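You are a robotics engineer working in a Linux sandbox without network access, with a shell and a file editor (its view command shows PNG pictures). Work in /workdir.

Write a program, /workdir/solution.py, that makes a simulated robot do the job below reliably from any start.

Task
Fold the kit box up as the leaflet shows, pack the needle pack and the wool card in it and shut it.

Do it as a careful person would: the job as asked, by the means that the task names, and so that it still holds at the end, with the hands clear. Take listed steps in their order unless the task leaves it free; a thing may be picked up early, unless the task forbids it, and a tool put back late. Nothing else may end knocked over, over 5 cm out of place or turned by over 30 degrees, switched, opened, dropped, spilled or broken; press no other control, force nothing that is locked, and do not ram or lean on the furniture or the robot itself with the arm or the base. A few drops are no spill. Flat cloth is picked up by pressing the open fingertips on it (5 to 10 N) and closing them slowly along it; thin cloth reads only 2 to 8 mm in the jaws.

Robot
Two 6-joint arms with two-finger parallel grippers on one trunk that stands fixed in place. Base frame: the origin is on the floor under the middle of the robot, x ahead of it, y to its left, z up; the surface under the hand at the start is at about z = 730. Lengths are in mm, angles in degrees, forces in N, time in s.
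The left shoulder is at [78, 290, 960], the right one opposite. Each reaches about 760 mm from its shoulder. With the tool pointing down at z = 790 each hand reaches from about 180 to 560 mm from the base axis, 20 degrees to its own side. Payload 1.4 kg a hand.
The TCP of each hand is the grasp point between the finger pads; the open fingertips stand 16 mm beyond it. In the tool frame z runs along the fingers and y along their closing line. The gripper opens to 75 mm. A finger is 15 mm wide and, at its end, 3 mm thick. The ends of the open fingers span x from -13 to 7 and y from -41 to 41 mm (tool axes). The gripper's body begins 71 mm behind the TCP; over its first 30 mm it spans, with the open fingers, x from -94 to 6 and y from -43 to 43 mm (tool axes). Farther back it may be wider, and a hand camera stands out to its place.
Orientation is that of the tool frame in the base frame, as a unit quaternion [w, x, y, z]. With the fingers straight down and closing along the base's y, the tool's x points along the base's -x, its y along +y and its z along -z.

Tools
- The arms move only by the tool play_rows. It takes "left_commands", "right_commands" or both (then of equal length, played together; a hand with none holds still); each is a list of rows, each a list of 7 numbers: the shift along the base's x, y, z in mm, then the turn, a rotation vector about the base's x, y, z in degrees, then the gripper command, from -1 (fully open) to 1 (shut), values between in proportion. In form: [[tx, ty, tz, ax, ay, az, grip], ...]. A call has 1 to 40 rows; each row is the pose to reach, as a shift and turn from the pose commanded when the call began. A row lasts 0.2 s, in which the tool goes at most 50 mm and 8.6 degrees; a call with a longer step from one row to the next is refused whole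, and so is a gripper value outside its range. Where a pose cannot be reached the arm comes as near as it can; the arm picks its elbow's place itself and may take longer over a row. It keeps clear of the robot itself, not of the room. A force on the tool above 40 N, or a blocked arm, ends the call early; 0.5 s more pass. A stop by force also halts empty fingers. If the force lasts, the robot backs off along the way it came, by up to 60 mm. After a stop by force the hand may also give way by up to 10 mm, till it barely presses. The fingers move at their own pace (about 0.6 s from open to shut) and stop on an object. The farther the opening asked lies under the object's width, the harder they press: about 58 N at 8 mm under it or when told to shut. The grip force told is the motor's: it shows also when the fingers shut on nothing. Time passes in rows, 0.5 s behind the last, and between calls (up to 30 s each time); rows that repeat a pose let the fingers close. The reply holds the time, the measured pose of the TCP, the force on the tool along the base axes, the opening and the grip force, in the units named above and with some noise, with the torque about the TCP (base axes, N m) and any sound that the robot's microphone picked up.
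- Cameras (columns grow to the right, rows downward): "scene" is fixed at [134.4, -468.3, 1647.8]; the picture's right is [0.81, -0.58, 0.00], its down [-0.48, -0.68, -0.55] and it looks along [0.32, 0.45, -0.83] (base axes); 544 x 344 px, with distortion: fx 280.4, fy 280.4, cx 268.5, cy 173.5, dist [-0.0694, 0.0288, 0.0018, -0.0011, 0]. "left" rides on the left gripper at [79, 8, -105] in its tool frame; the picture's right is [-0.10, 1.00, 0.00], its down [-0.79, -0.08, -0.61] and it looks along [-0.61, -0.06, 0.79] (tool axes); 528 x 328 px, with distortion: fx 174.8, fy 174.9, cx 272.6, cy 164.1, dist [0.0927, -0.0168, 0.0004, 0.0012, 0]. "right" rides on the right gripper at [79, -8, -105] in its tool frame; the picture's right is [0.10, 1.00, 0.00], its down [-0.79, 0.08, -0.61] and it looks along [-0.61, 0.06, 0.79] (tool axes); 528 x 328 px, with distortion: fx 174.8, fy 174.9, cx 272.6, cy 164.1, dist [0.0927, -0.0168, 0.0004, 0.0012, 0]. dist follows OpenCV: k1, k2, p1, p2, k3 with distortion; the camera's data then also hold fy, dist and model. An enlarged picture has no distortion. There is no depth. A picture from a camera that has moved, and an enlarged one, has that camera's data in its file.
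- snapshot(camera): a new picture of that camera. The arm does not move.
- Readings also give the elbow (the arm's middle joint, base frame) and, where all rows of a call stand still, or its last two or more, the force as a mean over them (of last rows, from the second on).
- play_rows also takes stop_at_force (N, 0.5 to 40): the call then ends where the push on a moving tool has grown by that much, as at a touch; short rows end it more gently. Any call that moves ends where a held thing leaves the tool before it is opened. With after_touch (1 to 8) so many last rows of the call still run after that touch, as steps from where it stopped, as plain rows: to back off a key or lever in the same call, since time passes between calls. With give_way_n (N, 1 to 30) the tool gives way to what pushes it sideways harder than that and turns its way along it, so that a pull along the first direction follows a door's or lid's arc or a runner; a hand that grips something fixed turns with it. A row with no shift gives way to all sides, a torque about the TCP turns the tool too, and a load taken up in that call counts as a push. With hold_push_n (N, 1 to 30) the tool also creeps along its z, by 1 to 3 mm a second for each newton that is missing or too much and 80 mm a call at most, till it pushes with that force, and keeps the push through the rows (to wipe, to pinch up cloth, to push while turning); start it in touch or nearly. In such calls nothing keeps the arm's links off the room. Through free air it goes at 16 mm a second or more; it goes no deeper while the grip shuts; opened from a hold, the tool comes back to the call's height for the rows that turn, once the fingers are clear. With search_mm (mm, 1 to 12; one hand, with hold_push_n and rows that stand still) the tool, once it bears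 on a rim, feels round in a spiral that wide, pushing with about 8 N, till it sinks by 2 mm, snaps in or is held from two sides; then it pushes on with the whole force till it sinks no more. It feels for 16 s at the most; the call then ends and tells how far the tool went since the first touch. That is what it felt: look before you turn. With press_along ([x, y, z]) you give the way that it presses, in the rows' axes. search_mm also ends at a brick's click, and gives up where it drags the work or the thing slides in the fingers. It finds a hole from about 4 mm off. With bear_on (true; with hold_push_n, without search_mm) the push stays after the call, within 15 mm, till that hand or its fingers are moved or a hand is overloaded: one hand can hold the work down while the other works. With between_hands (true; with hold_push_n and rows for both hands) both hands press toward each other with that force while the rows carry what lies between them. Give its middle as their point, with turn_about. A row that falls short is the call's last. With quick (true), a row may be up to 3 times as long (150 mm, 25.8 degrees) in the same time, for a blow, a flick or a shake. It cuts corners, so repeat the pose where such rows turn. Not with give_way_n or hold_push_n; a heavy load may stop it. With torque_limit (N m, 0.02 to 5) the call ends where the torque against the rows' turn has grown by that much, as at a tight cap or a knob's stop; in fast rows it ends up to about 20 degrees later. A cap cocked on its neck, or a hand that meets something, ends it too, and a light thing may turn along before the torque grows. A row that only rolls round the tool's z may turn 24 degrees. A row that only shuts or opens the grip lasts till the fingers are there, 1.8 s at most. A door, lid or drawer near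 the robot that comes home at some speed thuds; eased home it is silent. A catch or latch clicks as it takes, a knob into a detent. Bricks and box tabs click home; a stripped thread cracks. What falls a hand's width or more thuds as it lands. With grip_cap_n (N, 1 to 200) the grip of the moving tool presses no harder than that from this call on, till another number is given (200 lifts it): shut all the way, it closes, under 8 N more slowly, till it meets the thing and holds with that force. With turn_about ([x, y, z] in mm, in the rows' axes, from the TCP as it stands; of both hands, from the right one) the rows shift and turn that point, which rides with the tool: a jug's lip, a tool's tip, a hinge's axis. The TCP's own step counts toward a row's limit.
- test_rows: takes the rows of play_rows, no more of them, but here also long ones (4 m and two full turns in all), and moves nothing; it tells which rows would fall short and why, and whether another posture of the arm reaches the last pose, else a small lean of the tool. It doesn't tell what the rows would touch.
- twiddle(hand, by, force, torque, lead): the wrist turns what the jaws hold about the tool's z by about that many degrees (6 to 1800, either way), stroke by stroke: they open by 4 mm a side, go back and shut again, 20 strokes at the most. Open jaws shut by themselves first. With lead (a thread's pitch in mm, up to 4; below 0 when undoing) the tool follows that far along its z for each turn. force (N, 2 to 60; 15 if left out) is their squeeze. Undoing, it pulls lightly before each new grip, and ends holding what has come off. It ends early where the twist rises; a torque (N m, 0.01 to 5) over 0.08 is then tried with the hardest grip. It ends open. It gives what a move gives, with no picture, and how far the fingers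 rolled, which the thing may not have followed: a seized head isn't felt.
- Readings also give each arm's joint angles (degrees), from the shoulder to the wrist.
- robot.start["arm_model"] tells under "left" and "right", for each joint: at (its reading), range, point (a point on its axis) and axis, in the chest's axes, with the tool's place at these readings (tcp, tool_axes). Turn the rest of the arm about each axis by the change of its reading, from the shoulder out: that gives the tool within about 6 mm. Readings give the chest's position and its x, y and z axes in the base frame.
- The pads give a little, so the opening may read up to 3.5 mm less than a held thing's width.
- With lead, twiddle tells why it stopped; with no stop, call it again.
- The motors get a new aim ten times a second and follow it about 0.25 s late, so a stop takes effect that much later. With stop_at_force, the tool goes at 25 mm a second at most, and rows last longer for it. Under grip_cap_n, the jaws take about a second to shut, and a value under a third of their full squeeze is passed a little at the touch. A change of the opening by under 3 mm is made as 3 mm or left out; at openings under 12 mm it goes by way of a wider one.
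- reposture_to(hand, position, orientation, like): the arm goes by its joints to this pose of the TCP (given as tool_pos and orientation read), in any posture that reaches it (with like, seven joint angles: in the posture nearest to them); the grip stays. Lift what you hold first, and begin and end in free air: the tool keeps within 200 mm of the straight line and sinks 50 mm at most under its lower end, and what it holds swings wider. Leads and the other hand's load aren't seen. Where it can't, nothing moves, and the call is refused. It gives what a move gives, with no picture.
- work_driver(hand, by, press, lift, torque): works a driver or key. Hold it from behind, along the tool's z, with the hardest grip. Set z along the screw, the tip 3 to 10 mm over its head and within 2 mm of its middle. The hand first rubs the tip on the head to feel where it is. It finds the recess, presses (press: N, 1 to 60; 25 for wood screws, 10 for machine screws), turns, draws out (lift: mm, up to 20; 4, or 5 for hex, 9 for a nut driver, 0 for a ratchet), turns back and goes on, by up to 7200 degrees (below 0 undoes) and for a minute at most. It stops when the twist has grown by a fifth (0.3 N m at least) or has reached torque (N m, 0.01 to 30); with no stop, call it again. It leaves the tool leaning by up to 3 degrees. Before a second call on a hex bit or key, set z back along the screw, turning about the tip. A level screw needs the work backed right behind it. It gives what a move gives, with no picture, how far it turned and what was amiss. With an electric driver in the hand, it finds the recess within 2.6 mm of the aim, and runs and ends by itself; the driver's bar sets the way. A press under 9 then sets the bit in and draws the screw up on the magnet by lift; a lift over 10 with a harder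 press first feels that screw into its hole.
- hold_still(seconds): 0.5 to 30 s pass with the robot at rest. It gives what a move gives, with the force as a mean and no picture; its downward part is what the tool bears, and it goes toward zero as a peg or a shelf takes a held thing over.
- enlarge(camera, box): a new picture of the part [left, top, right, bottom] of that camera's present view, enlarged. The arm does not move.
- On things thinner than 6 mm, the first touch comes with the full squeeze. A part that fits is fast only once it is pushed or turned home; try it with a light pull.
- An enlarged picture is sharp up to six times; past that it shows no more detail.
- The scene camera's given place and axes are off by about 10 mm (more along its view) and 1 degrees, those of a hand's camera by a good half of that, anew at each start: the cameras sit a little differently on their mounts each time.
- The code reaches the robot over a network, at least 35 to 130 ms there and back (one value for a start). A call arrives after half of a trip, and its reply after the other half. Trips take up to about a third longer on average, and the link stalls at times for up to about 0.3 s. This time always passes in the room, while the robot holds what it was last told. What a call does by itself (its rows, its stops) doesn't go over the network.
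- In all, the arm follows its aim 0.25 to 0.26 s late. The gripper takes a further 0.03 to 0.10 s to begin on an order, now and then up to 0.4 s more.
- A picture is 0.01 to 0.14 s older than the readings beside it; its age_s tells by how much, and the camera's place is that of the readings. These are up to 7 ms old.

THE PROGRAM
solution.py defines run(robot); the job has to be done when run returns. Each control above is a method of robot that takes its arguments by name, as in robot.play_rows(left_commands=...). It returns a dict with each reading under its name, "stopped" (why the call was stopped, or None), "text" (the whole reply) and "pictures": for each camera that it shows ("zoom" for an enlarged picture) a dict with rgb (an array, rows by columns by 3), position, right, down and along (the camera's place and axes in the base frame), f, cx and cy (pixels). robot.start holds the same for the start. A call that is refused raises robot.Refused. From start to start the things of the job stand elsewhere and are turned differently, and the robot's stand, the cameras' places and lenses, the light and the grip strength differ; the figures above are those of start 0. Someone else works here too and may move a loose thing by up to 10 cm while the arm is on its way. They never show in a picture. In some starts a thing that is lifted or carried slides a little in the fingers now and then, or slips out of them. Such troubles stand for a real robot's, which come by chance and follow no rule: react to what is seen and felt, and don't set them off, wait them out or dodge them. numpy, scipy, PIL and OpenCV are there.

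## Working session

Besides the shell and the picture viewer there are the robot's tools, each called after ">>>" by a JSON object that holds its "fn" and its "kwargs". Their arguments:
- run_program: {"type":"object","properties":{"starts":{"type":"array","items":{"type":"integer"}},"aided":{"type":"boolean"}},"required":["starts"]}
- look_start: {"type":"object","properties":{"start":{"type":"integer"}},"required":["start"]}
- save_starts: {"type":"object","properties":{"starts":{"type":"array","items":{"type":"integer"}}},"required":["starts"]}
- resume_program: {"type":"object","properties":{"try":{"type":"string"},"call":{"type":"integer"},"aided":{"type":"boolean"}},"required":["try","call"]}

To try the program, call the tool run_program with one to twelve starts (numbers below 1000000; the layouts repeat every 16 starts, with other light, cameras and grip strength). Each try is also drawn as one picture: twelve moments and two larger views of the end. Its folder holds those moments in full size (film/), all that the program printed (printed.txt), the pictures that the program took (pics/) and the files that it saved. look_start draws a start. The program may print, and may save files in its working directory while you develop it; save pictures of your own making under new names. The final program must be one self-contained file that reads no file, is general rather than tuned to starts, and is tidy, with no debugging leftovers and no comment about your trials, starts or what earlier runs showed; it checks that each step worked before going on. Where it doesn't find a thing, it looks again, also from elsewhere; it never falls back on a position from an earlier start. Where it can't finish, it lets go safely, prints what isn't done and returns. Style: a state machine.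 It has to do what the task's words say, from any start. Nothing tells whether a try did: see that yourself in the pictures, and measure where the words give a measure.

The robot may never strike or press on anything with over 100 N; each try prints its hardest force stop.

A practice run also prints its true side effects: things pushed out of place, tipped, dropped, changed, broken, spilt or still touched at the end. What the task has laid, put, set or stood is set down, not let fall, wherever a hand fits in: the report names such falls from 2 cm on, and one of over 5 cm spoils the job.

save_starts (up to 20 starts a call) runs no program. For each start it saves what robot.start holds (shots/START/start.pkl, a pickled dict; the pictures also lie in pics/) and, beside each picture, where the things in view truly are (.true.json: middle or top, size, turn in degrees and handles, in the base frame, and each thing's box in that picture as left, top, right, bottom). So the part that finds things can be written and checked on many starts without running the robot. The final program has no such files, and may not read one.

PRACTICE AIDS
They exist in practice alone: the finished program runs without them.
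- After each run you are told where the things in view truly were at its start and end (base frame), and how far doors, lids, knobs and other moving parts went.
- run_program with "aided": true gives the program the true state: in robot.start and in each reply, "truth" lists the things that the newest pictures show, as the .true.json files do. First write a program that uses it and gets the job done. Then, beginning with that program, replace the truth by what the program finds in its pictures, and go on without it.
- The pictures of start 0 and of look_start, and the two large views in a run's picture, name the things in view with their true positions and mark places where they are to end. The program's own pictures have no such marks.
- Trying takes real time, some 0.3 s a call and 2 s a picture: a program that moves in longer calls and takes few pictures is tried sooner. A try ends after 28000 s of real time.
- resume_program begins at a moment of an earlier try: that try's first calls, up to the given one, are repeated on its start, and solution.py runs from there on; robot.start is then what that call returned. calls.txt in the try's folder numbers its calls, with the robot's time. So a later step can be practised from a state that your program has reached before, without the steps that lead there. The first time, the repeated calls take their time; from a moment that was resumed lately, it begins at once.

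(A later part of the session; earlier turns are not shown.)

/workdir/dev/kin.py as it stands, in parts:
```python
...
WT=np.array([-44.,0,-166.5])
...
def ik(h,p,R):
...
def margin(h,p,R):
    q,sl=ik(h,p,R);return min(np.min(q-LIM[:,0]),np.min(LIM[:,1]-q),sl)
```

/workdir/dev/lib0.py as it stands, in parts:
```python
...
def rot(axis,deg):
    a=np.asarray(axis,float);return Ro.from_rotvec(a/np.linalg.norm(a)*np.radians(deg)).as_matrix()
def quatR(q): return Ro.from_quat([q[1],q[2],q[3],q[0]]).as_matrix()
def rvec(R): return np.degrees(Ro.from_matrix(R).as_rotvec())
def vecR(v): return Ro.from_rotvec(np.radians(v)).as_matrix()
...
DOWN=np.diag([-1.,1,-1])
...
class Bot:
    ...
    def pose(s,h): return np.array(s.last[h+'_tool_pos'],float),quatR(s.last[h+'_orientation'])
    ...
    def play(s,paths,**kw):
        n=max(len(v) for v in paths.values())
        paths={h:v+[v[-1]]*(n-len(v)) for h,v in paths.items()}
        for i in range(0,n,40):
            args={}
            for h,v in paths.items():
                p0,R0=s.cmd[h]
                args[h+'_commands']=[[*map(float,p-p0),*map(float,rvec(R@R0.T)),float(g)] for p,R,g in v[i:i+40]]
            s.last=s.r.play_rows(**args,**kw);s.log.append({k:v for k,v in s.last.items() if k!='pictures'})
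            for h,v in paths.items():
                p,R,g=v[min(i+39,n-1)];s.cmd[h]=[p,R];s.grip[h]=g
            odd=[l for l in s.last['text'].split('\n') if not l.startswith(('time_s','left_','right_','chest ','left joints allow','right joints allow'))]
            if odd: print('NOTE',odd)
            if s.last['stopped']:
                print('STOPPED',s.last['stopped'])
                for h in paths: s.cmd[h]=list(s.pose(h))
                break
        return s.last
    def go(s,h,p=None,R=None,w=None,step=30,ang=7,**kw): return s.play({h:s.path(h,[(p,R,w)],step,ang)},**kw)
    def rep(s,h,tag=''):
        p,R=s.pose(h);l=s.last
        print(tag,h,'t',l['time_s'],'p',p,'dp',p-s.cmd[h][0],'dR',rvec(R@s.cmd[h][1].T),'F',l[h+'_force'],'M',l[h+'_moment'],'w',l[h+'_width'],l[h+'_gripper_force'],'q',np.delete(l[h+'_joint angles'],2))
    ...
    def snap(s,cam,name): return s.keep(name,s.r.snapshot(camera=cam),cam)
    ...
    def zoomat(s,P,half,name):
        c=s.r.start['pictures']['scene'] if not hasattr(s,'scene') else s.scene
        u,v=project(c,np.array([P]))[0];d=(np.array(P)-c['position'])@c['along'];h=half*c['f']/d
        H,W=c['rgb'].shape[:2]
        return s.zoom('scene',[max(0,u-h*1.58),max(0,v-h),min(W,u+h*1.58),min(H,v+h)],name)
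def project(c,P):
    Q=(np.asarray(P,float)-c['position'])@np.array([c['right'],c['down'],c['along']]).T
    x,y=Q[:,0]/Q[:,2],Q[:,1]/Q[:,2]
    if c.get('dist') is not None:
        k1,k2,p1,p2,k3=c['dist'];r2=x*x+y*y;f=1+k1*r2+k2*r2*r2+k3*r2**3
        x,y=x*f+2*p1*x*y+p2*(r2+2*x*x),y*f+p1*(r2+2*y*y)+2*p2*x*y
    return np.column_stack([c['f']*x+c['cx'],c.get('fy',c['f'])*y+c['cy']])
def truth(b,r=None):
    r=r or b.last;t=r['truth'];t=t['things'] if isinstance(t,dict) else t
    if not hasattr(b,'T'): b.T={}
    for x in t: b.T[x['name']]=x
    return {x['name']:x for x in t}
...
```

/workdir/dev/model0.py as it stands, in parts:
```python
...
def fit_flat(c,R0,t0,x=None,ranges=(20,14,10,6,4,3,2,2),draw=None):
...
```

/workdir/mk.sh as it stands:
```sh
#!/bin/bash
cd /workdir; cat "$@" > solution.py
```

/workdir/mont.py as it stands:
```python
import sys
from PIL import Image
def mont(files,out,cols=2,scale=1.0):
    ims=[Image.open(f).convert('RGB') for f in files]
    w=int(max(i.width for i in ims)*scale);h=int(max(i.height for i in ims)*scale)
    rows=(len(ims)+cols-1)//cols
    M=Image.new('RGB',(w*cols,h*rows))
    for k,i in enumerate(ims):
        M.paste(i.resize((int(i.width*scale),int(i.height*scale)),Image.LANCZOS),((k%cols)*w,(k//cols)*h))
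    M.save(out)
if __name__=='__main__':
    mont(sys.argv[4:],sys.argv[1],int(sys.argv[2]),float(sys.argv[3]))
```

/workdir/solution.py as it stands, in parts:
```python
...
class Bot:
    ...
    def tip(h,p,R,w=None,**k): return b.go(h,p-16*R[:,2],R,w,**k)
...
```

View /workdir/v/a.png

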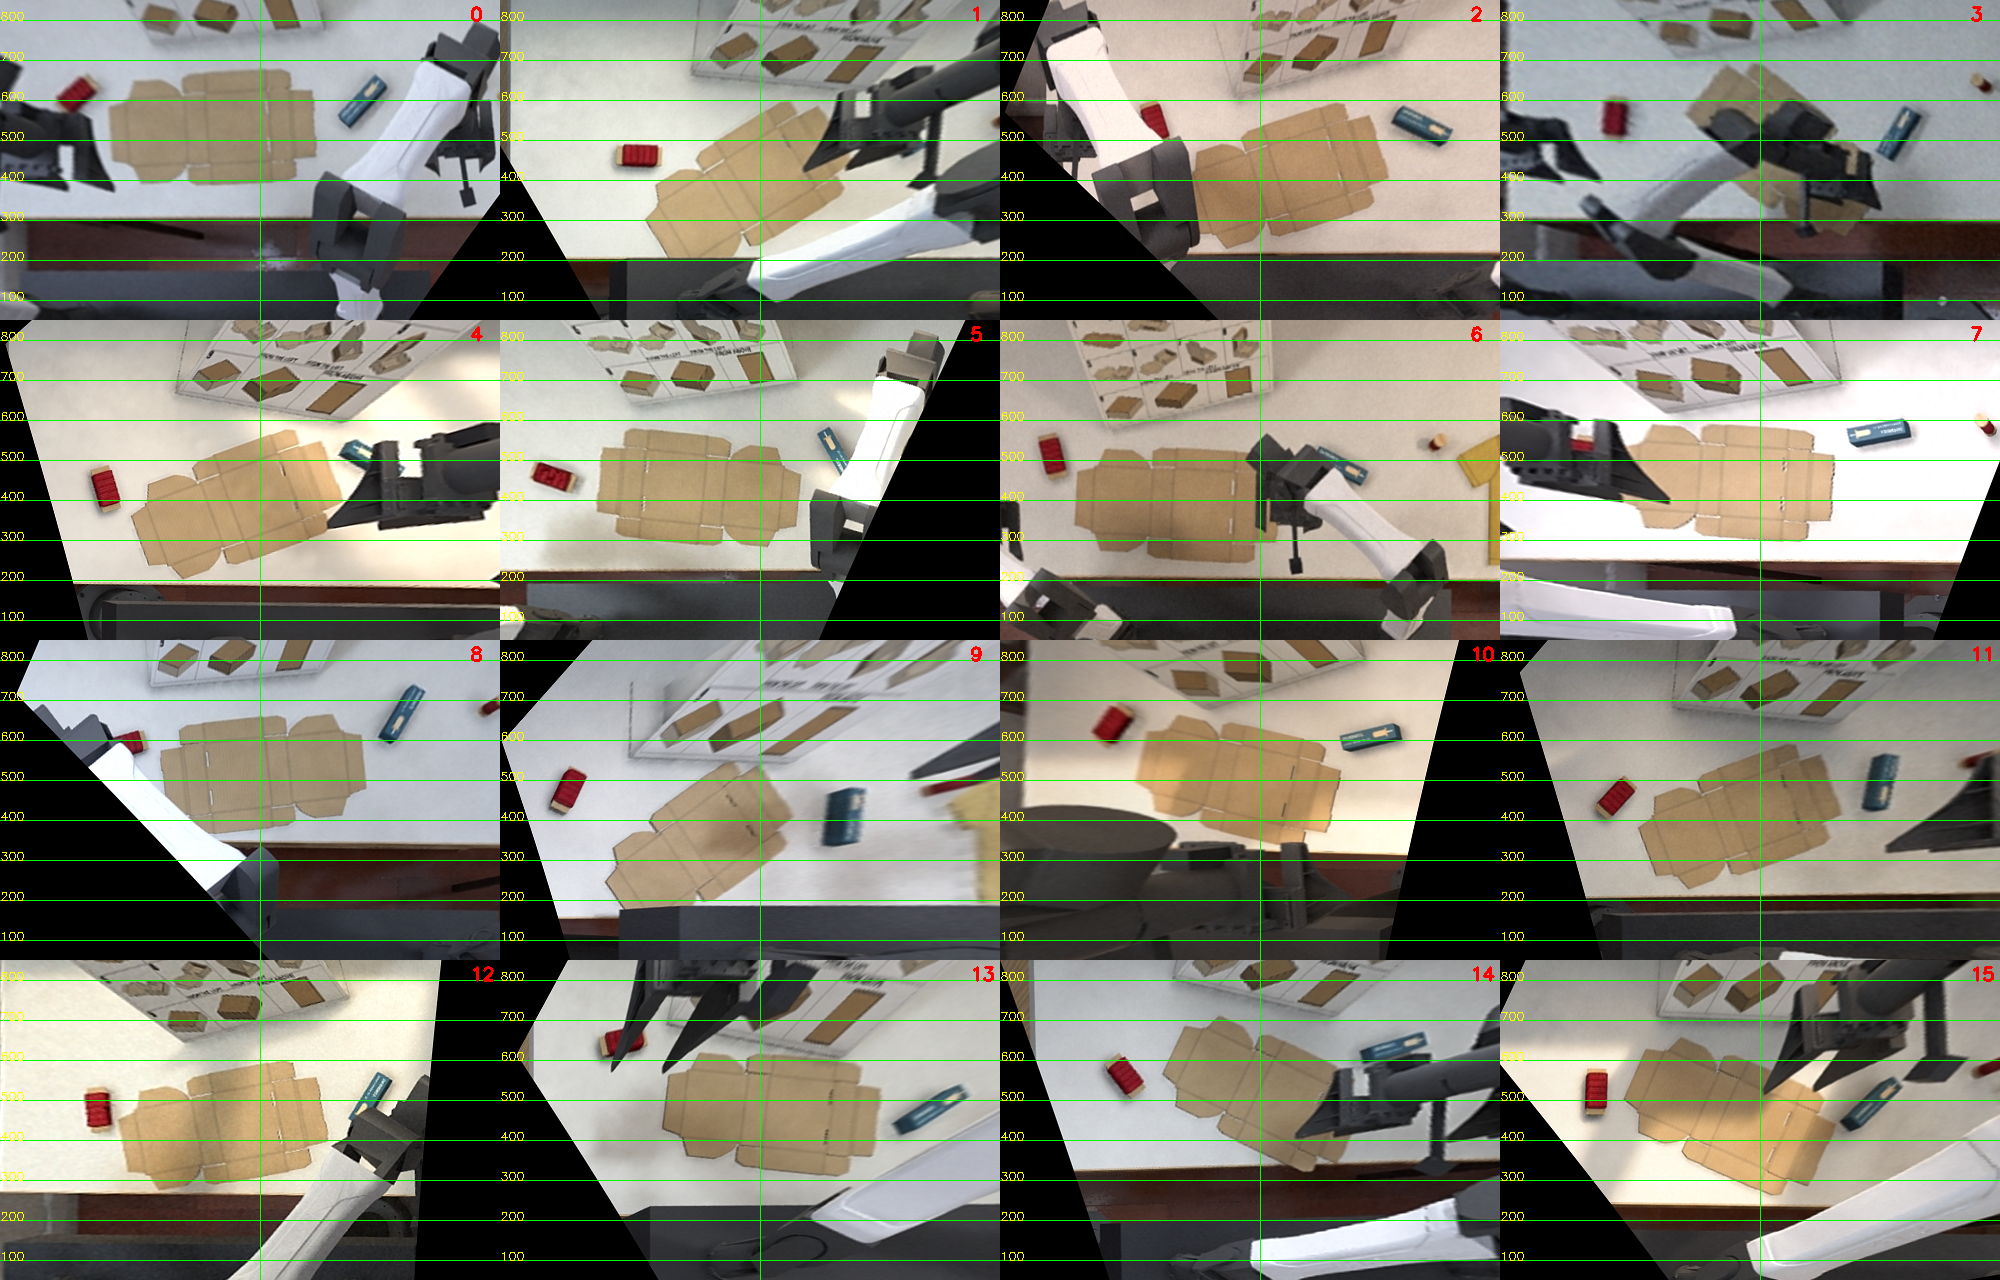

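```bash
cd /workdir; cat >> dev/lib0.py <<'E'
_LOG=open('log.txt','w')
_print=print
def print(*a): _print(*a,file=_LOG,flush=True)
def _rep(s,h,tag=''):
    p,R=s.pose(h);l=s.last;tip=p+16*R[:,2]
    if hasattr(s,'B'): 
        c=s.cmd[h][0]+16*s.cmd[h][1][:,2]
        print(tag,h[0],'tip',(tip-s.c0)@s.B,'d',(tip-c)@s.B,'dR',rvec(R@s.cmd[h][1].T)@s.B,'F',np.array(l[h+'_force'])@s.B,'w',l[h+'_width'],tstr(s))
Bot.rep=_rep
def tstr(b,r=None):
    T=truth(b,r);k=T.get('kit box',{})
    return f"{[int(x) for x in k.get('centre',[])]} {k.get('yaw')} t{k.get('tilt')} "+' '.join(''.join(w[0] for w in n.split()[2:])+'='+str(x['now']) for n,x in sorted(T.items()) if 'now' in x and abs(x['now'])>0.5)
def tshow(b,tag='',r=None): print('   ',tag,tstr(b,r))
def _tip(s,h,p,R,w=None,off=(0,0,16),**k):
    R=s.B@R;return s.go(h,s.c0+s.B@np.array(p,float)-R@np.array(off,float),R,w,**k)
Bot.tip=_tip
E
cat > dev/e3.py <<'E'
def run(robot):
    b=Bot(robot)
    b.c0=np.array([443,50,730.]);b.B=rot(Z,-22.8)
    W=lambda u,v,z:b.c0+b.B@[u,v,z]
    Rr=rot(X,25)@rot(Z,90)@DOWN
    b.tip('right',(-10,-55,80),Rr,75);b.rep('right')
    for z in(10,-20,-50):
        b.tip('right',(-10,-55,z),Rr,75);b.rep('right',z)
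    Rl=rot(Y,-15)@rot(X,-15)@rot(Z,-90)@DOWN
    print(Rl)
    off=(0,-37.5,16)
    L=lambda u,z,tag='':(b.tip('left',(u,45,z),Rl,75,off),b.rep('left',(u,z)))
    L(-155,80);L(-155,15)
    d=b.snap('left','l0');print(fit_flat(d['pictures']['left'],b.B,b.c0+[0,0,1.5]))
    b.zoomat(W(-100,0,30),130,'a0')
    for z in(0,-10): L(-155,z)
    for u in(-140,-130,-120,-110,-100): L(u,-8)
    b.snap('left','l1')
    for u,z in[(-100,0),(-100,5),(-99,10),(-98,15),(-96,20),(-94,25),(-92,30),(-90,35),(-85,38),(-80,38),(-75,38)]: L(u,z)
    b.snap('left','l2');b.zoomat(W(-100,0,30),130,'a1')
    L(-150,38)
    tshow(b,'',b.zoomat(W(-100,0,30),130,'a2'))
    tshow(b,'',robot.hold_still(seconds=10))
E
./mk.sh dev/lib0.py dev/kin.py dev/model0.py dev/e3.py
```

```text
(no output)
```

>>> {"fn": "run_program", "kwargs": {"starts": [15], "aided": true}}

```text
start 15: the program ran to its end; ended at 38 s after 32 calls; force stops 0; side effects: kit box is still touched; picture: runs/007_start15/film.png
truly, at the start (base frame, mm): kit box middle [443.0, 50.0, 731.0], turned -23.0 degrees; needle pack middle [490.0, -221.0, 740.0], turned -45.0 degrees; kit box inside top [443.0, 52.0, 733.0], turned -23.0 degrees; wool card middle [515.0, 435.0, 739.0], turned -1.0 degrees; kit box left back ear middle [379.0, 187.0, 731.0], turned to 0.0 degrees (shut 90.0, open 0.0); kit box left lid wing middle [427.0, 276.0, 731.0], turned to 0.0 degrees (shut 90.0, open 0.0); kit box back wall middle [482.0, 144.0, 731.0], turned to -0.0 degrees (shut 90.0, open 0.0); kit box left side middle [339.0, 93.0, 731.0], turned to -0.0 degrees (shut 90.0, open 0.0); kit box lid middle [520.0, 234.0, 731.0], turned to 0.0 degrees (shut 90.0, open 0.0); kit box left front ear middle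 [300.0, -1.0, 731.0], turned to -0.0 degrees (shut 90.0, open 0.0); kit box inner wall middle [381.0, -97.0, 731.0], turned to -0.0 degrees (shut 90.0, open 0.0); kit box wall top middle [392.0, -71.0, 731.0], turned to -0.0 degrees (shut 90.0, open 0.0); kit box front wall middle [403.0, -44.0, 731.0], turned to -0.0 degrees (shut 90.0, open 0.0); kit box lid flap middle [556.0, 319.0, 731.0], turned to 0.0 degrees (shut 90.0, open 0.0); kit box right back ear middle [585.0, 100.0, 731.0], turned to 0.0 degrees (shut 90.0, open 0.0); kit box right lid wing middle [615.0, 197.0, 731.0], turned to 0.0 degrees (shut 90.0, open 0.0)
truly, at the end (base frame, mm): kit box middle [468.0, 63.0, 731.0], turned -24.0 degrees; needle pack middle [490.0, -221.0, 740.0], turned -45.0 degrees; kit box inside top [469.0, 65.0, 733.0], turned -24.0 degrees; wool card middle [515.0, 435.0, 739.0], turned -1.0 degrees; kit box front wall middle [427.0, -31.0, 732.0], turned to 0.1 degrees (shut 90.0, open 0.0); kit box left side middle [365.0, 108.0, 732.0], turned to 0.1 degrees (shut 90.0, open 0.0); kit box wall top middle [415.0, -57.0, 732.0], turned to -0.0 degrees (shut 90.0, open 0.0); kit box left back ear middle [406.0, 201.0, 732.0], turned to 0.1 degrees (shut 90.0, open 0.0); kit box inner wall middle [404.0, -83.0, 732.0], turned to -0.0 degrees (shut 90.0, open 0.0); kit box left front ear middle [324.0, 14.0, 732.0], turned to 0.3 degrees (shut 90.0, open 0.0); kit box right front ear middle [529.0, -76.0, 732.0], turned to 0.0 degrees (shut 90.0, open 0.0); kit box right side middle [571.0, 18.0, 732.0], turned to 0.1 degrees (shut 90.0, open 0.0); kit box back wall middle [509.0, 157.0, 731.0], turned to 0.0 degrees (shut 90.0, open 0.0); kit box left lid wing middle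 [456.0, 289.0, 732.0], turned to 0.0 degrees (shut 90.0, open 0.0); kit box right back ear middle [611.0, 111.0, 732.0], turned to 0.2 degrees (shut 90.0, open 0.0); kit box lid middle [548.0, 246.0, 732.0], turned to -0.0 degrees (shut 90.0, open 0.0)
truly, parts that move: kit box left back ear turns from 90 (shut) to 0 (open) degrees: 0 at the start, 0 to 0.1 on the way, 0.1 at the end; kit box left lid wing turns from 90 (shut) to 0 (open) degrees: 0 at the start, 0 to 0 on the way, 0 at the end; kit box back wall turns from 90 (shut) to 0 (open) degrees: -0 at the start, -0 to 0.1 on the way, 0 at the end; kit box left side turns from 90 (shut) to 0 (open) degrees: -0 at the start, -0 to 0.1 on the way, 0.1 at the end; kit box lid turns from 90 (shut) to 0 (open) degrees: 0 at the start, -0.1 to 0 on the way, -0 at the end; kit box left front ear turns from 90 (shut) to 0 (open) degrees: -0 at the start, -0 to 0.3 on the way, 0.3 at the end; kit box inner wall turns from 90 (shut) to 0 (open) degrees: -0 at the start, -0 to -0 on the way, -0 at the end; kit box wall top turns from 90 (shut) to 0 (open) degrees: -0 at the start, -0 to -0 on the way, -0 at the end
```

```bash
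cd /workdir/runs/007_start15; cat log.txt| cut -c1-400; python3 ../../mont.py ../../v/a.png 3 1 l0.png l1.png l2.png a0.png a1.png a2.png
```

```text
 r tip [-14.4 -58.2  82.9] d [-4.4 -3.2  2.9] dR [-0.6  0.3 -0.2] F [-1.6 -1.3 -0.3] w 74.9 [443, 50, 731] -23.0 t0 
10 r tip [ -7.9 -51.8  17.3] d [2.1 3.2 7.3] dR [ 0.3 -0.2 -0.3] F [0.3 0.7 2.2] w 74.9 [443, 50, 731] -23.0 t0 
-20 r tip [ -8.7 -49.    5.3] d [ 1.3  6.  25.3] dR [ 1.1  0.  -0.1] F [-0.2 -3.   8.6] w 74.9 [443, 51, 731] -23.0 t0 
-50 r tip [ -6.5 -43.5   3.7] d [ 3.5 11.5 53.7] dR [ 2.   0.3 -0.1] F [ -4.6 -10.   23.6] w 74.9 [447, 55, 731] -23.0 t0 
[[ 0.1  1.   0.2]
 [ 1.   0.  -0.3]
 [-0.2  0.3 -0.9]]
(-155, 80) l tip [-119.9   48.9   88.2] d [-1.1  3.9 -1.5] dR [0.6 0.8 0.7] F [ 0.3  0.  -0.3] w 74.9 [447, 55, 731] -23.0 t0 
(-155, 15) l tip [-114.8   48.    30. ] d [4.  3.  5.3] dR [ 0.5 -0.4  0.7] F [-1.5  0.5  1. ] w 74.9 [447, 55, 731] -23.0 t0 
(array([-0.5, 18.2,  0.5, -0.5,  4.6,  0.8]), np.float64(0.10684523903150572), np.int64(158))
(-155, 0) l tip [-116.1   47.6   15.3] d [2.7 2.6 5.6] dR [ 0.4 -0.2  0.5] F [-0.   0.3  3.5] w 74.9 [447, 55, 731] -23.0 t0 
(-155, -10) l tip [-116.    47.2   14.2] d [ 2.8  2.2 14.5] dR [ 0.4 -0.2  0.5] F [-3.8  0.2 14. ] w 74.9 [447, 55, 731] -23.0 t0 
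(-140, -8) l tip [-115.1   48.1   11.7] d [-11.3   3.1  10. ] dR [0.7 2.3 0.6] F [-5.3  1.5 15.4] w 74.9 [447, 55, 731] -23.0 t0 
(-130, -8) l tip [-114.7   48.7    9.3] d [-20.9   3.7   7.6] dR [0.9 4.4 0.9] F [-6.   1.4 15.8] w 74.9 [447, 55, 731] -23.0 t0 
(-120, -8) l tip [-114.    49.6    7.9] d [-30.2   4.6   6.2] dR [1.1 6.  1. ] F [-7.6  1.3 14.9] w 74.9 [447, 55, 731] -23.0 t0 
(-110, -8) l tip [-113.9   49.5    6.1] d [-40.2   4.5   4.4] dR [1.  7.7 0.5] F [-8.   2.4 15.2] w 74.9 [449, 56, 731] -23.0 t0 
(-100, -8) l tip [-113.    50.1    4.6] d [-49.2   5.1   2.8] dR [1.  9.2 0.4] F [-13.7   2.3  17.9] w 73.9 [451, 56, 731] -23.0 t0 
(-100, 0) l tip [-111.9   50.4    5.4] d [-48.2   5.4  -4.3] dR [1.1 9.  0.5] F [-9.   2.3 11.1] w 74.2 [452, 56, 731] -23.0 t0 
(-100, 5) l tip [-111.8   50.3    5.9] d [-48.1   5.3  -8.9] dR [1.1 9.1 0.4] F [-10.7   2.3   7.4] w 74.2 [452, 56, 731] -23.0 t0 
(-99, 10) l tip [-108.1   52.1    7.2] d [-45.3   7.1 -12.5] dR [1.6 8.4 0.4] F [-6.6  2.4  0.2] w 74.6 [456, 58, 731] -23.0 t0 
(-98, 15) l tip [-106.5   53.     8.4] d [-44.7   8.  -16.3] dR [1.9 8.2 0.3] F [-4.5  1.7 -2.3] w 74.6 [457, 58, 731] -23.0 t0 
(-96, 20) l tip [-104.7   54.4   10.6] d [-45.    9.4 -19.1] dR [2.2 8.3 0.5] F [-4.8  2.3 -2.6] w 74.6 [460, 60, 731] -23.0 t0 
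(-94, 25) l tip [-104.5   55.    13. ] d [-46.7  10.  -21.7] dR [2.3 8.8 0.4] F [-5.2  1.2 -3.2] w 74.6 [461, 60, 731] -23.0 t0 
(-92, 30) l tip [-104.4   54.8   15.1] d [-48.7   9.8 -24.6] dR [2.4 9.4 0.4] F [-6.1  1.3 -2.4] w 74.6 [462, 61, 731] -23.0 t0 
(-90, 35) l tip [-104.   55.   18.] d [-50.2  10.  -26.7] dR [2.4 9.8 0.2] F [-5.5  1.4 -4.1] w 74.6 [463, 61, 731] -23.0 t0 
(-85, 38) l tip [-103.8   55.6   22. ] d [-55.   10.6 -25.7] dR [ 2.5 10.6  0.1] F [-8.   2.1 -3.3] w 74.6 [465, 62, 731] -23.0 t0 
(-80, 38) l tip [-101.5   56.    24.1] d [-57.7  11.  -23.6] dR [ 2.7 10.7  0.1] F [-8.2  2.5 -4.4] w 74.2 [468, 63, 731] -24.0 t0 
NOTE ['left hand out of reach, approached as far as the arm can: row 1 (row 1: the arm would meet the other arm; short by 3.0 mm and 0.0 degrees)']
(-75, 38) l tip [-102.    56.3   24.5] d [-63.2  11.3 -23.2] dR [ 2.7 11.2  0.1] F [-9.   1.2 -3.2] w 74.2 [468, 63, 731] -24.0 t0 
(-150, 38) l tip [-118.    48.1   42.3] d [-4.2  3.1 -5.4] dR [1.  0.8 0.4] F [1.4 0.2 0.4] w 74.9 [468, 63, 731] -24.0 t0 
     [468, 63, 731] -24.0 t0 
     [468, 63, 731] -24.0 t0 
```

View /workdir/v/a.png

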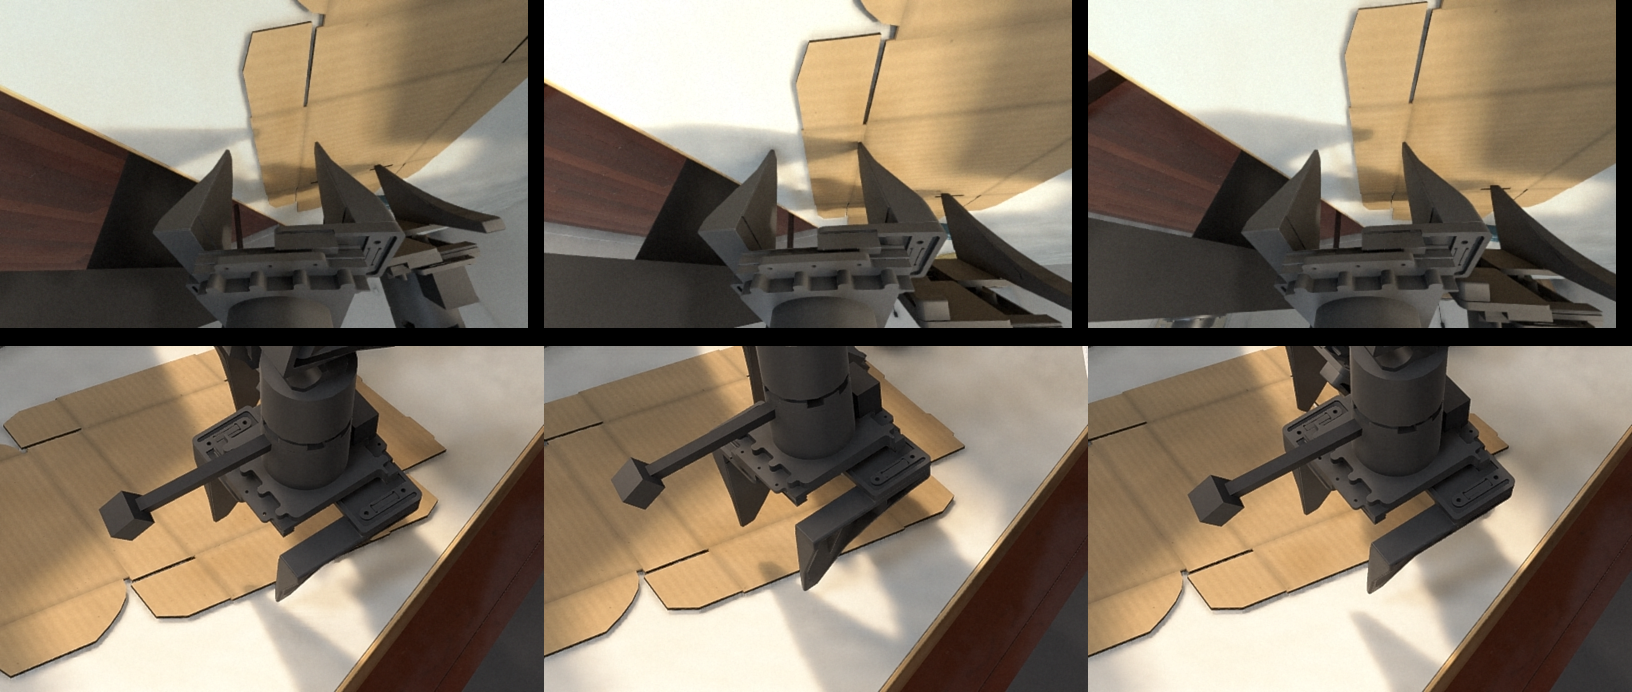

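```bash
cd /workdir; python3 - <<'E'
s=open('dev/lib0.py').read()
s=s.replace("s.log.append({k:v for k,v in s.last.items() if k!='pictures'})","s.log.append({**{k:v for k,v in s.last.items() if k!='pictures'},'cmd':{h:v[min(i+39,n-1)] for h,v in paths.items()}});pickle.dump(s.log,open('log.pkl','wb'))")
s+='''
def _calib(s,h,name,fit=True):
    d=s.snap(h,name);c=d['pictures'][h];x,e,n=fit_flat(c,s.B,s.c0+[0,0,1.5],draw=name+'f.png')
    p,R=s.pose(h);Q=vecR(x[3:]);pt=x[:3]+c['position']+Q@(p-c['position'])
    print('calib',h,x,round(e,2),n,'tcp err',(pt-p)@s.B)
    return pt-p,Q
Bot.calib=_calib
'''
open('dev/lib0.py','w').write(s)
E
cat > dev/e3.py <<'E'
def run(robot):
    b=Bot(robot)
    b.c0=np.array([443,50,730.]);b.B=rot(Z,-22.8)
    W=lambda u,v,z:b.c0+b.B@[u,v,z]
    h='left'
    b.go('right',[300,-250,950])
    R0=rot(Y,-2.5)@rot(Z,-90)@DOWN
    off=(0,37.5,16)
    b.tip(h,(-76,10,40),R0,75,off);b.go(h)
    dp,Q=b.calib(h,'l0');Qb=b.B.T@Q.T@b.B;dp=dp@b.B
    def L(u,z,a,w,**k): 
        b.tip(h,np.array((u,10,z))-dp,Qb@rot(Y,a)@R0,w,(0,off[1],16),**k);b.rep(h,(u,z,a,w))
    for a in(0,15,30,40): print(a,ik(h,W(-76,10,3)-b.B@rot(Y,a)@R0@off,b.B@rot(Y,a)@R0))
    L(-76,10,0,75);L(-76,-10,0,75);L(-76,-25,0,75)
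    b.snap(h,'l1')
    off=(0,30,16)
    L(-76,-25,0,0,grip_cap_n=10);L(-76,-25,0,0)
    b.snap(h,'l2')
    for a in(4,8,12,16,20,25,30,35,40): L(-76,-25,a,0)
    b.snap(h,'l3');b.zoomat(W(-100,0,30),130,'a1')
    L(-76,-25,40,75);L(-76,30,40,75)
    tshow(b,'',b.zoomat(W(-100,0,30),130,'a2'))
    tshow(b,'',robot.hold_still(seconds=10))
E
./mk.sh dev/lib0.py dev/kin.py dev/model0.py dev/e3.py
cat > last.sh <<'E'
#!/bin/bash
ls -d /workdir/runs/* | sort | tail -${1:-1}
E
chmod +x last.sh
```

```text
(no output)
```

>>> {"fn": "run_program", "kwargs": {"starts": [15], "aided": true}}

```text
start 15: the program ran to its end; ended at 34 s after 26 calls; force stops 0; side effects: kit box is still touched; picture: runs/008_start15/film.png
truly, at the start (base frame, mm): kit box middle [443.0, 50.0, 731.0], turned -23.0 degrees; needle pack middle [490.0, -221.0, 740.0], turned -45.0 degrees; kit box inside top [443.0, 52.0, 733.0], turned -23.0 degrees; wool card middle [515.0, 435.0, 739.0], turned -1.0 degrees; kit box left back ear middle [379.0, 187.0, 731.0], turned to 0.0 degrees (shut 90.0, open 0.0); kit box left lid wing middle [427.0, 276.0, 731.0], turned to 0.0 degrees (shut 90.0, open 0.0); kit box back wall middle [482.0, 144.0, 731.0], turned to -0.0 degrees (shut 90.0, open 0.0); kit box left side middle [339.0, 93.0, 731.0], turned to -0.0 degrees (shut 90.0, open 0.0); kit box lid middle [520.0, 234.0, 731.0], turned to 0.0 degrees (shut 90.0, open 0.0); kit box left front ear middle [300.0, -1.0, 731.0], turned to -0.0 degrees (shut 90.0, open 0.0); kit box inner wall middle [381.0, -97.0, 731.0], turned to -0.0 degrees (shut 90.0, open 0.0); kit box wall top middle [392.0, -71.0, 731.0], turned to -0.0 degrees (shut 90.0, open 0.0); kit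 box front wall middle [403.0, -44.0, 731.0], turned to -0.0 degrees (shut 90.0, open 0.0); kit box lid flap middle [556.0, 319.0, 731.0], turned to 0.0 degrees (shut 90.0, open 0.0); kit box right back ear middle [585.0, 100.0, 731.0], turned to 0.0 degrees (shut 90.0, open 0.0); kit box right lid wing middle [615.0, 197.0, 731.0], turned to 0.0 degrees (shut 90.0, open 0.0)
truly, at the end (base frame, mm): kit box middle [485.0, 30.0, 731.0], turned -16.0 degrees; needle pack middle [490.0, -221.0, 740.0], turned -45.0 degrees; kit box inside top [485.0, 32.0, 733.0], turned -16.0 degrees; wool card middle [515.0, 435.0, 739.0], turned -1.0 degrees; kit box left side middle [377.0, 62.0, 733.0], turned to 3.4 degrees (shut 90.0, open 0.0); kit box left back ear middle [406.0, 159.0, 733.0], turned to 0.5 degrees (shut 90.0, open 0.0); kit box left front ear middle [349.0, -37.0, 733.0], turned to 0.4 degrees (shut 90.0, open 0.0); kit box back wall middle [513.0, 129.0, 732.0], turned to 0.1 degrees (shut 90.0, open 0.0); kit box front wall middle [456.0, -68.0, 732.0], turned to 0.8 degrees (shut 90.0, open 0.0); kit box wall top middle [448.0, -96.0, 732.0], turned to 0.0 degrees (shut 90.0, open 0.0); kit box inner wall middle [440.0, -123.0, 733.0], turned to 0.0 degrees (shut 90.0, open 0.0); kit box left lid wing middle [444.0, 253.0, 732.0], turned to 0.2 degrees (shut 90.0, open 0.0); kit box right side middle [593.0, -1.0, 732.0], turned to 0.2 degrees (shut 90.0, open 0.0); kit box lid middle [541.0, 222.0, 732.0], turned to -0.1 degrees (shut 90.0, open 0.0); kit box right back ear middle [621.0, 97.0, 732.0], turned to 0.2 degrees (shut 90.0, open 0.0); kit box right front ear middle [564.0, -99.0, 732.0], turned to 0.4 degrees (shut 90.0, open 0.0)
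truly, parts that move: kit box left back ear turns from 90 (shut) to 0 (open) degrees: 0 at the start, 0 to 0.5 on the way, 0.5 at the end; kit box left lid wing turns from 90 (shut) to 0 (open) degrees: 0 at the start, 0 to 0.2 on the way, 0.2 at the end; kit box back wall turns from 90 (shut) to 0 (open) degrees: -0 at the start, -0 to 0.1 on the way, 0.1 at the end; kit box left side turns from 90 (shut) to 0 (open) degrees: -0 at the start, -0 to 18.8 on the way, 3.4 at the end; kit box lid turns from 90 (shut) to 0 (open) degrees: 0 at the start, -0.1 to 0 on the way, -0.1 at the end; kit box left front ear turns from 90 (shut) to 0 (open) degrees: -0 at the start, -0 to 0.4 on the way, 0.4 at the end; kit box inner wall turns from 90 (shut) to 0 (open) degrees: -0 at the start, -0 to -0 on the way, 0 at the end; kit box wall top turns from 90 (shut) to 0 (open) degrees: -0 at the start, -0 to -0 on the way, 0 at the end
```

```bash
cd $(/workdir/last.sh); cat log.txt| cut -c1-400; python3 ../../mont.py ../../v/a.png 3 1 l0f.png l1.png l2.png l3.png a1.png a2.png; python3 ../../mont.py ../../v/a.png 3 1 l0.png l1.png l2.png l3.png a1.png a2.png
```

```text
calib left [ 8.1 23.6  5.9  0.7  4.3  2.1] 0.16 125 tcp err [-6.3 22.8  7.9]
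0 (array([ 42.3,  36.1, 115.3,  26.3,  90.8, -70.6]), np.float64(189.7131257668231))
15 (array([ 39.9,  45.7,  95.4,  50.8,  86.3, -73.3]), np.float64(125.45310999052833))
30 (array([ 38.1,  60. ,  70.7,  76. ,  83. , -76.4]), np.float64(62.38420037817366))
40 (array([ 37.1,  73.5,  47.7,  95.4,  81.4, -78.6]), np.float64(22.526401344841076))
(-76, 10, 0, 75) l tip [-105.   -10.3    7.4] d [2.  1.1 9.7] dR [ 0.1 -0.1  0. ] F [ 0.9 -0.4  5.5] w 74.9 [443, 50, 731] -23.0 t0 
(-76, -10, 0, 75) l tip [-104.9  -10.6    5.9] d [ 2.   0.7 28.2] dR [ 0.6 -0.2 -0.1] F [-3.  -0.6 19.5] w 74.9 [443, 50, 731] -23.0 t0 
(-76, -25, 0, 75) l tip [-104.9   -9.7    4.2] d [ 2.   1.6 41.5] dR [1.5 0.3 0.2] F [-4.  -1.6 29. ] w 74.9 [443, 50, 731] -23.0 t0 
(-76, -25, 0, 0) l tip [-101.8   -9.3    4.4] d [-2.3  2.3 40.8] dR [2.8 0.6 0.3] F [-5.9 -1.6 26. ] w 65.3 [441, 51, 731] -23.0 t0 
(-76, -25, 0, 0) l tip [-100.7   -9.3    4.5] d [-1.2  2.4 40.9] dR [2.8 0.4 0.3] F [-10.   -2.7  24.5] w 61.7 [441, 51, 731] -23.0 t0 
(-76, -25, 4, 0) l tip [-100.9   -8.9    5.4] d [-1.3  2.7 39.7] dR [ 3.7 -0.3 -0.1] F [-7.4 -2.2 23.7] w 61.4 [441, 51, 731] -23.0 t0 ls=4.1
(-76, -25, 8, 0) l tip [-100.5   -8.5    6.8] d [-0.8  3.2 39. ] dR [ 3.5 -0.3 -0.5] F [-7.3 -1.2 21.6] w 61.4 [441, 51, 731] -23.0 t0 ls=9.2
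(-76, -25, 12, 0) l tip [-100.2   -8.2    7.9] d [-0.6  3.5 38. ] dR [ 3.4 -0.3 -0.8] F [-5.8 -2.4 18.5] w 61.1 [441, 51, 731] -23.0 t0 ls=14.1
(-76, -25, 16, 0) l tip [-99.9  -8.2   9. ] d [-0.6  3.6 37. ] dR [ 3.1 -0.  -0.9] F [-3.9 -0.6 16.5] w 60.7 [441, 51, 731] -23.0 t0 ls=18.8
(-76, -25, 20, 0) l tip [-94.7  -9.    8. ] d [ 4.2  2.9 34. ] dR [ 2.4 -0.6 -0.1] F [-1.4 -1.3 15. ] w 45.2 [439, 51, 731] -23.0 t0 ls=2.8
(-76, -25, 25, 0) l tip [-91.5  -8.7   6.4] d [ 6.7  3.2 29.9] dR [ 2.1 -1.6 -0. ] F [-1.3 -0.1 11. ] w 32.0 [437, 51, 731] -23.0 t0 ls=2.8
(-76, -25, 30, 0) l tip [-89.6  -9.3   4.6] d [ 7.7  2.7 25.7] dR [ 1.9 -1.8 -0.5] F [1.4 0.  7.3] w 15.8 [434, 52, 731] -23.0 t0 ls=2.8
(-76, -25, 35, 0) l tip [-89.6 -10.8   0.1] d [ 6.6  1.3 18.8] dR [ 1.3 -1.6 -0.4] F [-1.6  0.8  5.2] w 0.0 [431, 52, 731] -24.0 t0 ls=2.8
(-76, -25, 40, 0) l tip [-71.  -16.3  -0.3] d [23.7 -4.1 16.1] dR [ 0.3 -7.1  1.1] F [-10.3   3.1  12.8] w 0.0 [446, 43, 731] -22.0 t0 ls=2.8
(-76, -25, 40, 75) l tip [-60.  -23.6  15.6] d [ 34.8 -11.4  32. ] dR [ -0.2 -10.    3.6] F [-13.4   2.7  21.9] w 73.3 [485, 30, 731] -16.0 t0 fw=0.8 ls=3.4
NOTE ['left hand out of reach, approached as far as the arm can: row 1 (row 1: joint 4 at its end (1 is at the shoulder); short by 18.0 mm and 0.0 degrees)']
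(-76, 30, 40, 75) l tip [-59.9 -22.4  16.7] d [ 34.9 -10.2 -21.9] dR [-0.8 -9.9  1.8] F [ 0.4 -2.2 15.8] w 74.2 [485, 30, 731] -16.0 t0 fw=0.8 ls=3.4
     [485, 30, 731] -16.0 t0 fw=0.8 ls=3.4
     [485, 30, 731] -16.0 t0 fw=0.8 ls=3.4
```

View /workdir/v/a.png

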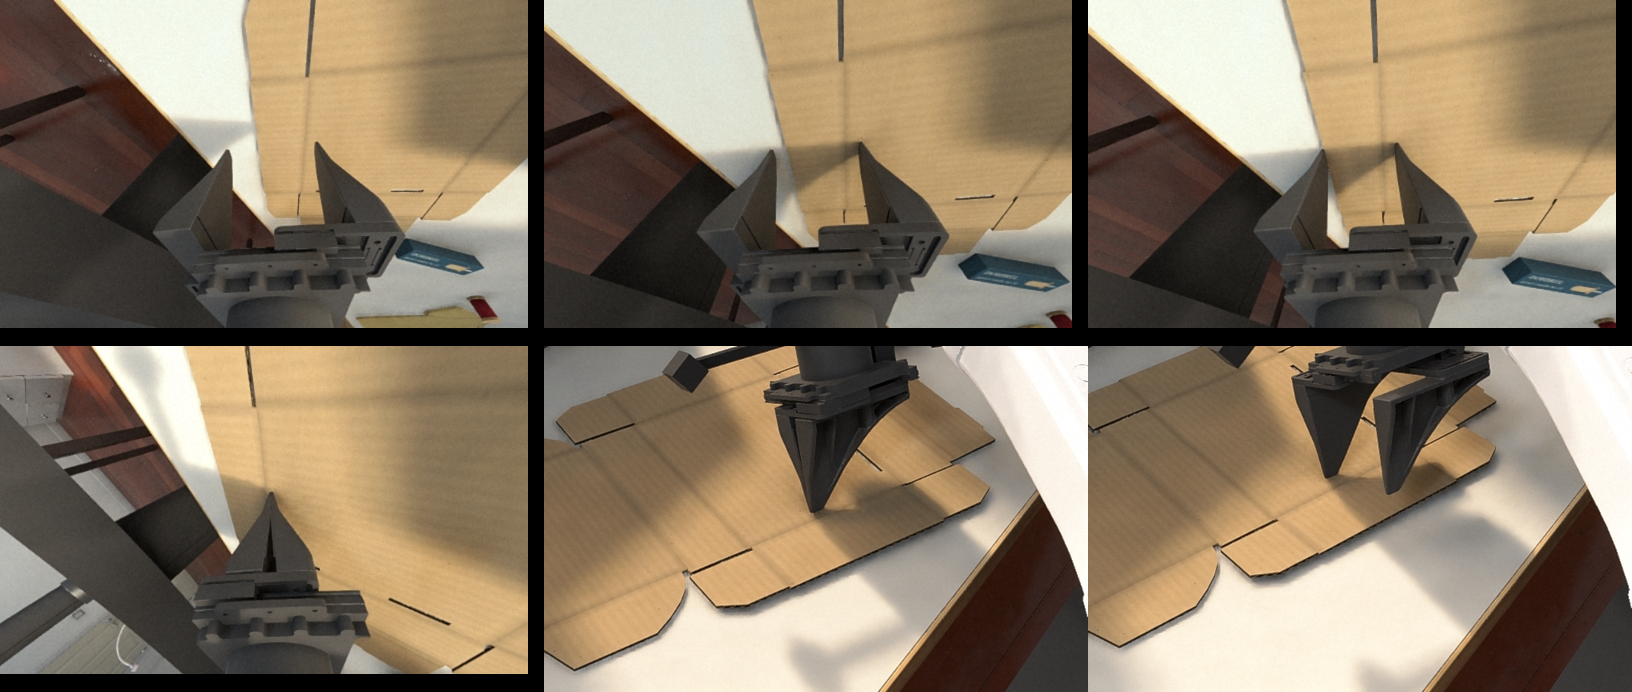

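```bash
cd /workdir; cat > t.py <<'E'
for f in['lib0','kin','model0']: exec(open(f'dev/{f}.py').read())
np.set_printoptions(precision=2)
rows=[]
for h in['left','right']:
  tiles=[]
  for i in range(16):
    d=pickle.load(open(f'shots/{i}/start.pkl','rb'));c=d['pictures'][h]
    p=np.array(d[h+'_tool_pos']);R=quatR(d[h+'_orientation'])
    uv=project(c,p+np.array([[6,-38.5,16],[6,38.5,16]])@R.T)
    A=R.T@np.array([c['right'],c['down'],c['along']]).T
    if i==0:A0=A
    if i<6:print(h,i,R.T@(c['position']-p),rvec(A@A0.T),uv.ravel())
    im=cv2.resize(c['rgb'][125:175,205:345],None,fx=3,fy=3,interpolation=cv2.INTER_CUBIC)
    for u,v in uv: cv2.circle(im,(int((u-205+.5)*3),int((v-125+.5)*3)),2,(255,0,0),-1)
    cv2.line(im,(0,60),(999,60),(0,255,0));cv2.line(im,(60,0),(60,999),(0,255,0));cv2.line(im,(345,0),(345,999),(0,255,0))
    tiles.append(im)
  rows+=[np.hstack(tiles[k:k+4]) for k in range(0,16,4)]
Image.fromarray(np.vstack(rows)).save('v/a.png')
E
python3 t.py
```

```text
(no output)
```

View /workdir/v/a.png

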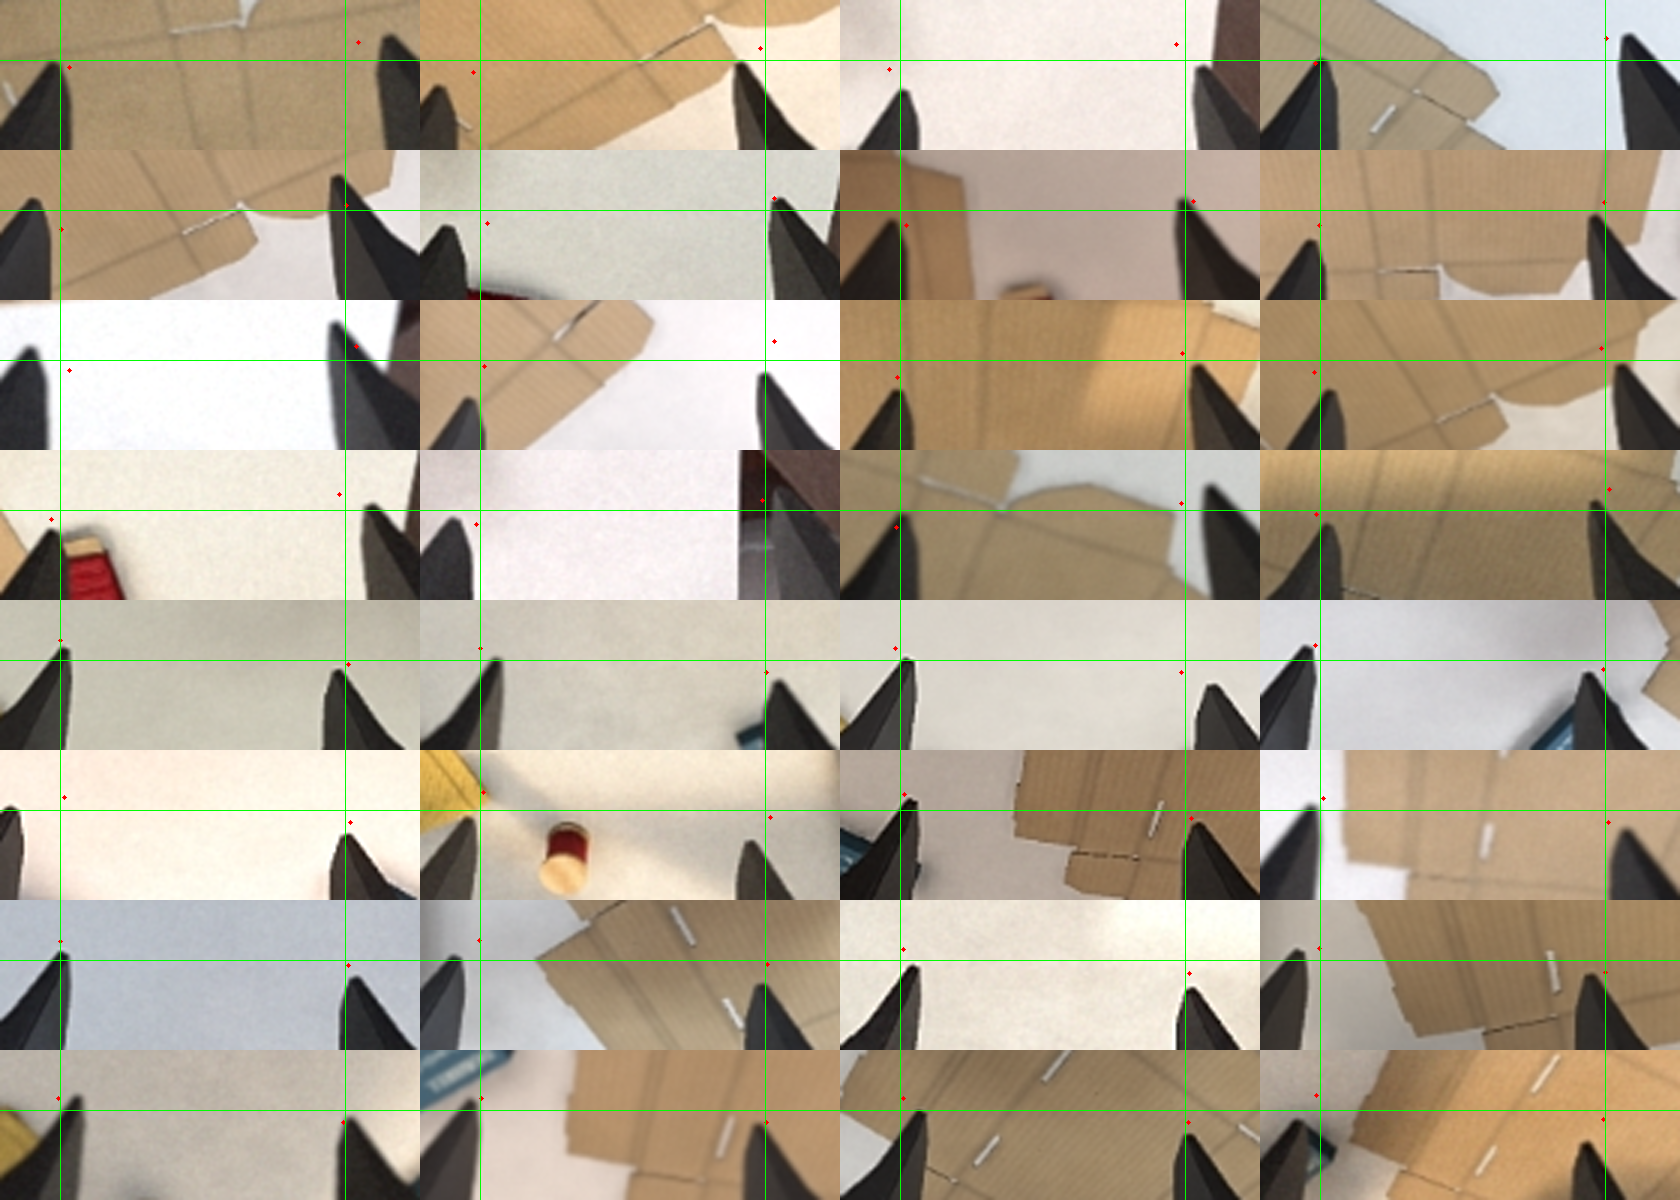

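```bash
cd /workdir; cat > dev/e4.py <<'E'
def run(robot):
    b=Bot(robot);T=truth(b,robot.start) if 'truth' in robot.start else None
    c0=np.array(T['kit box']['centre'],float);rng=np.random.default_rng(1)
    for h,s in(('left',1),('right',-1)): b.go(h,[250,480*s,960],DOWN,75)
    for h,s in(('left',1),('right',-1)):
        k=0
        while k<22:
            R=rot(X,rng.uniform(-35,35))@rot(Y,rng.uniform(-40,20))@rot(Z,rng.uniform(-150,150))@DOWN
            look=R@np.array([-.4,0,.92]);
            if look[2]>-.7: continue
            cam=c0+[rng.uniform(-60,60),rng.uniform(-90,90),0]-look*rng.uniform(230,330)
            p=cam-R@[79,0,-105]
            if p[2]<800 or p[0]>c0[0]+60 or p[0]<260 or (p+R@WT)[0]>c0[0]+80: continue
            path=b.path(h,[(p,R,0 if k%4==3 else 75)])
            if min(margin(h,a,Q) for a,Q,_ in path)<8: continue
            qs=np.array([ik(h,a,Q)[0] for a,Q,_ in path])
            if len(qs)>1 and abs(np.diff(qs,axis=0)).max()>25: continue
            b.play({h:path+path[-1:]*2});b.snap(h,f'{h}{k:02d}');k+=1
        b.go(h,[300,250*s,960],DOWN,75);b.go(h,[250,480*s,960],DOWN,75)
E
./mk.sh dev/lib0.py dev/kin.py dev/model0.py dev/e4.py
```

```text
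(no output)
```

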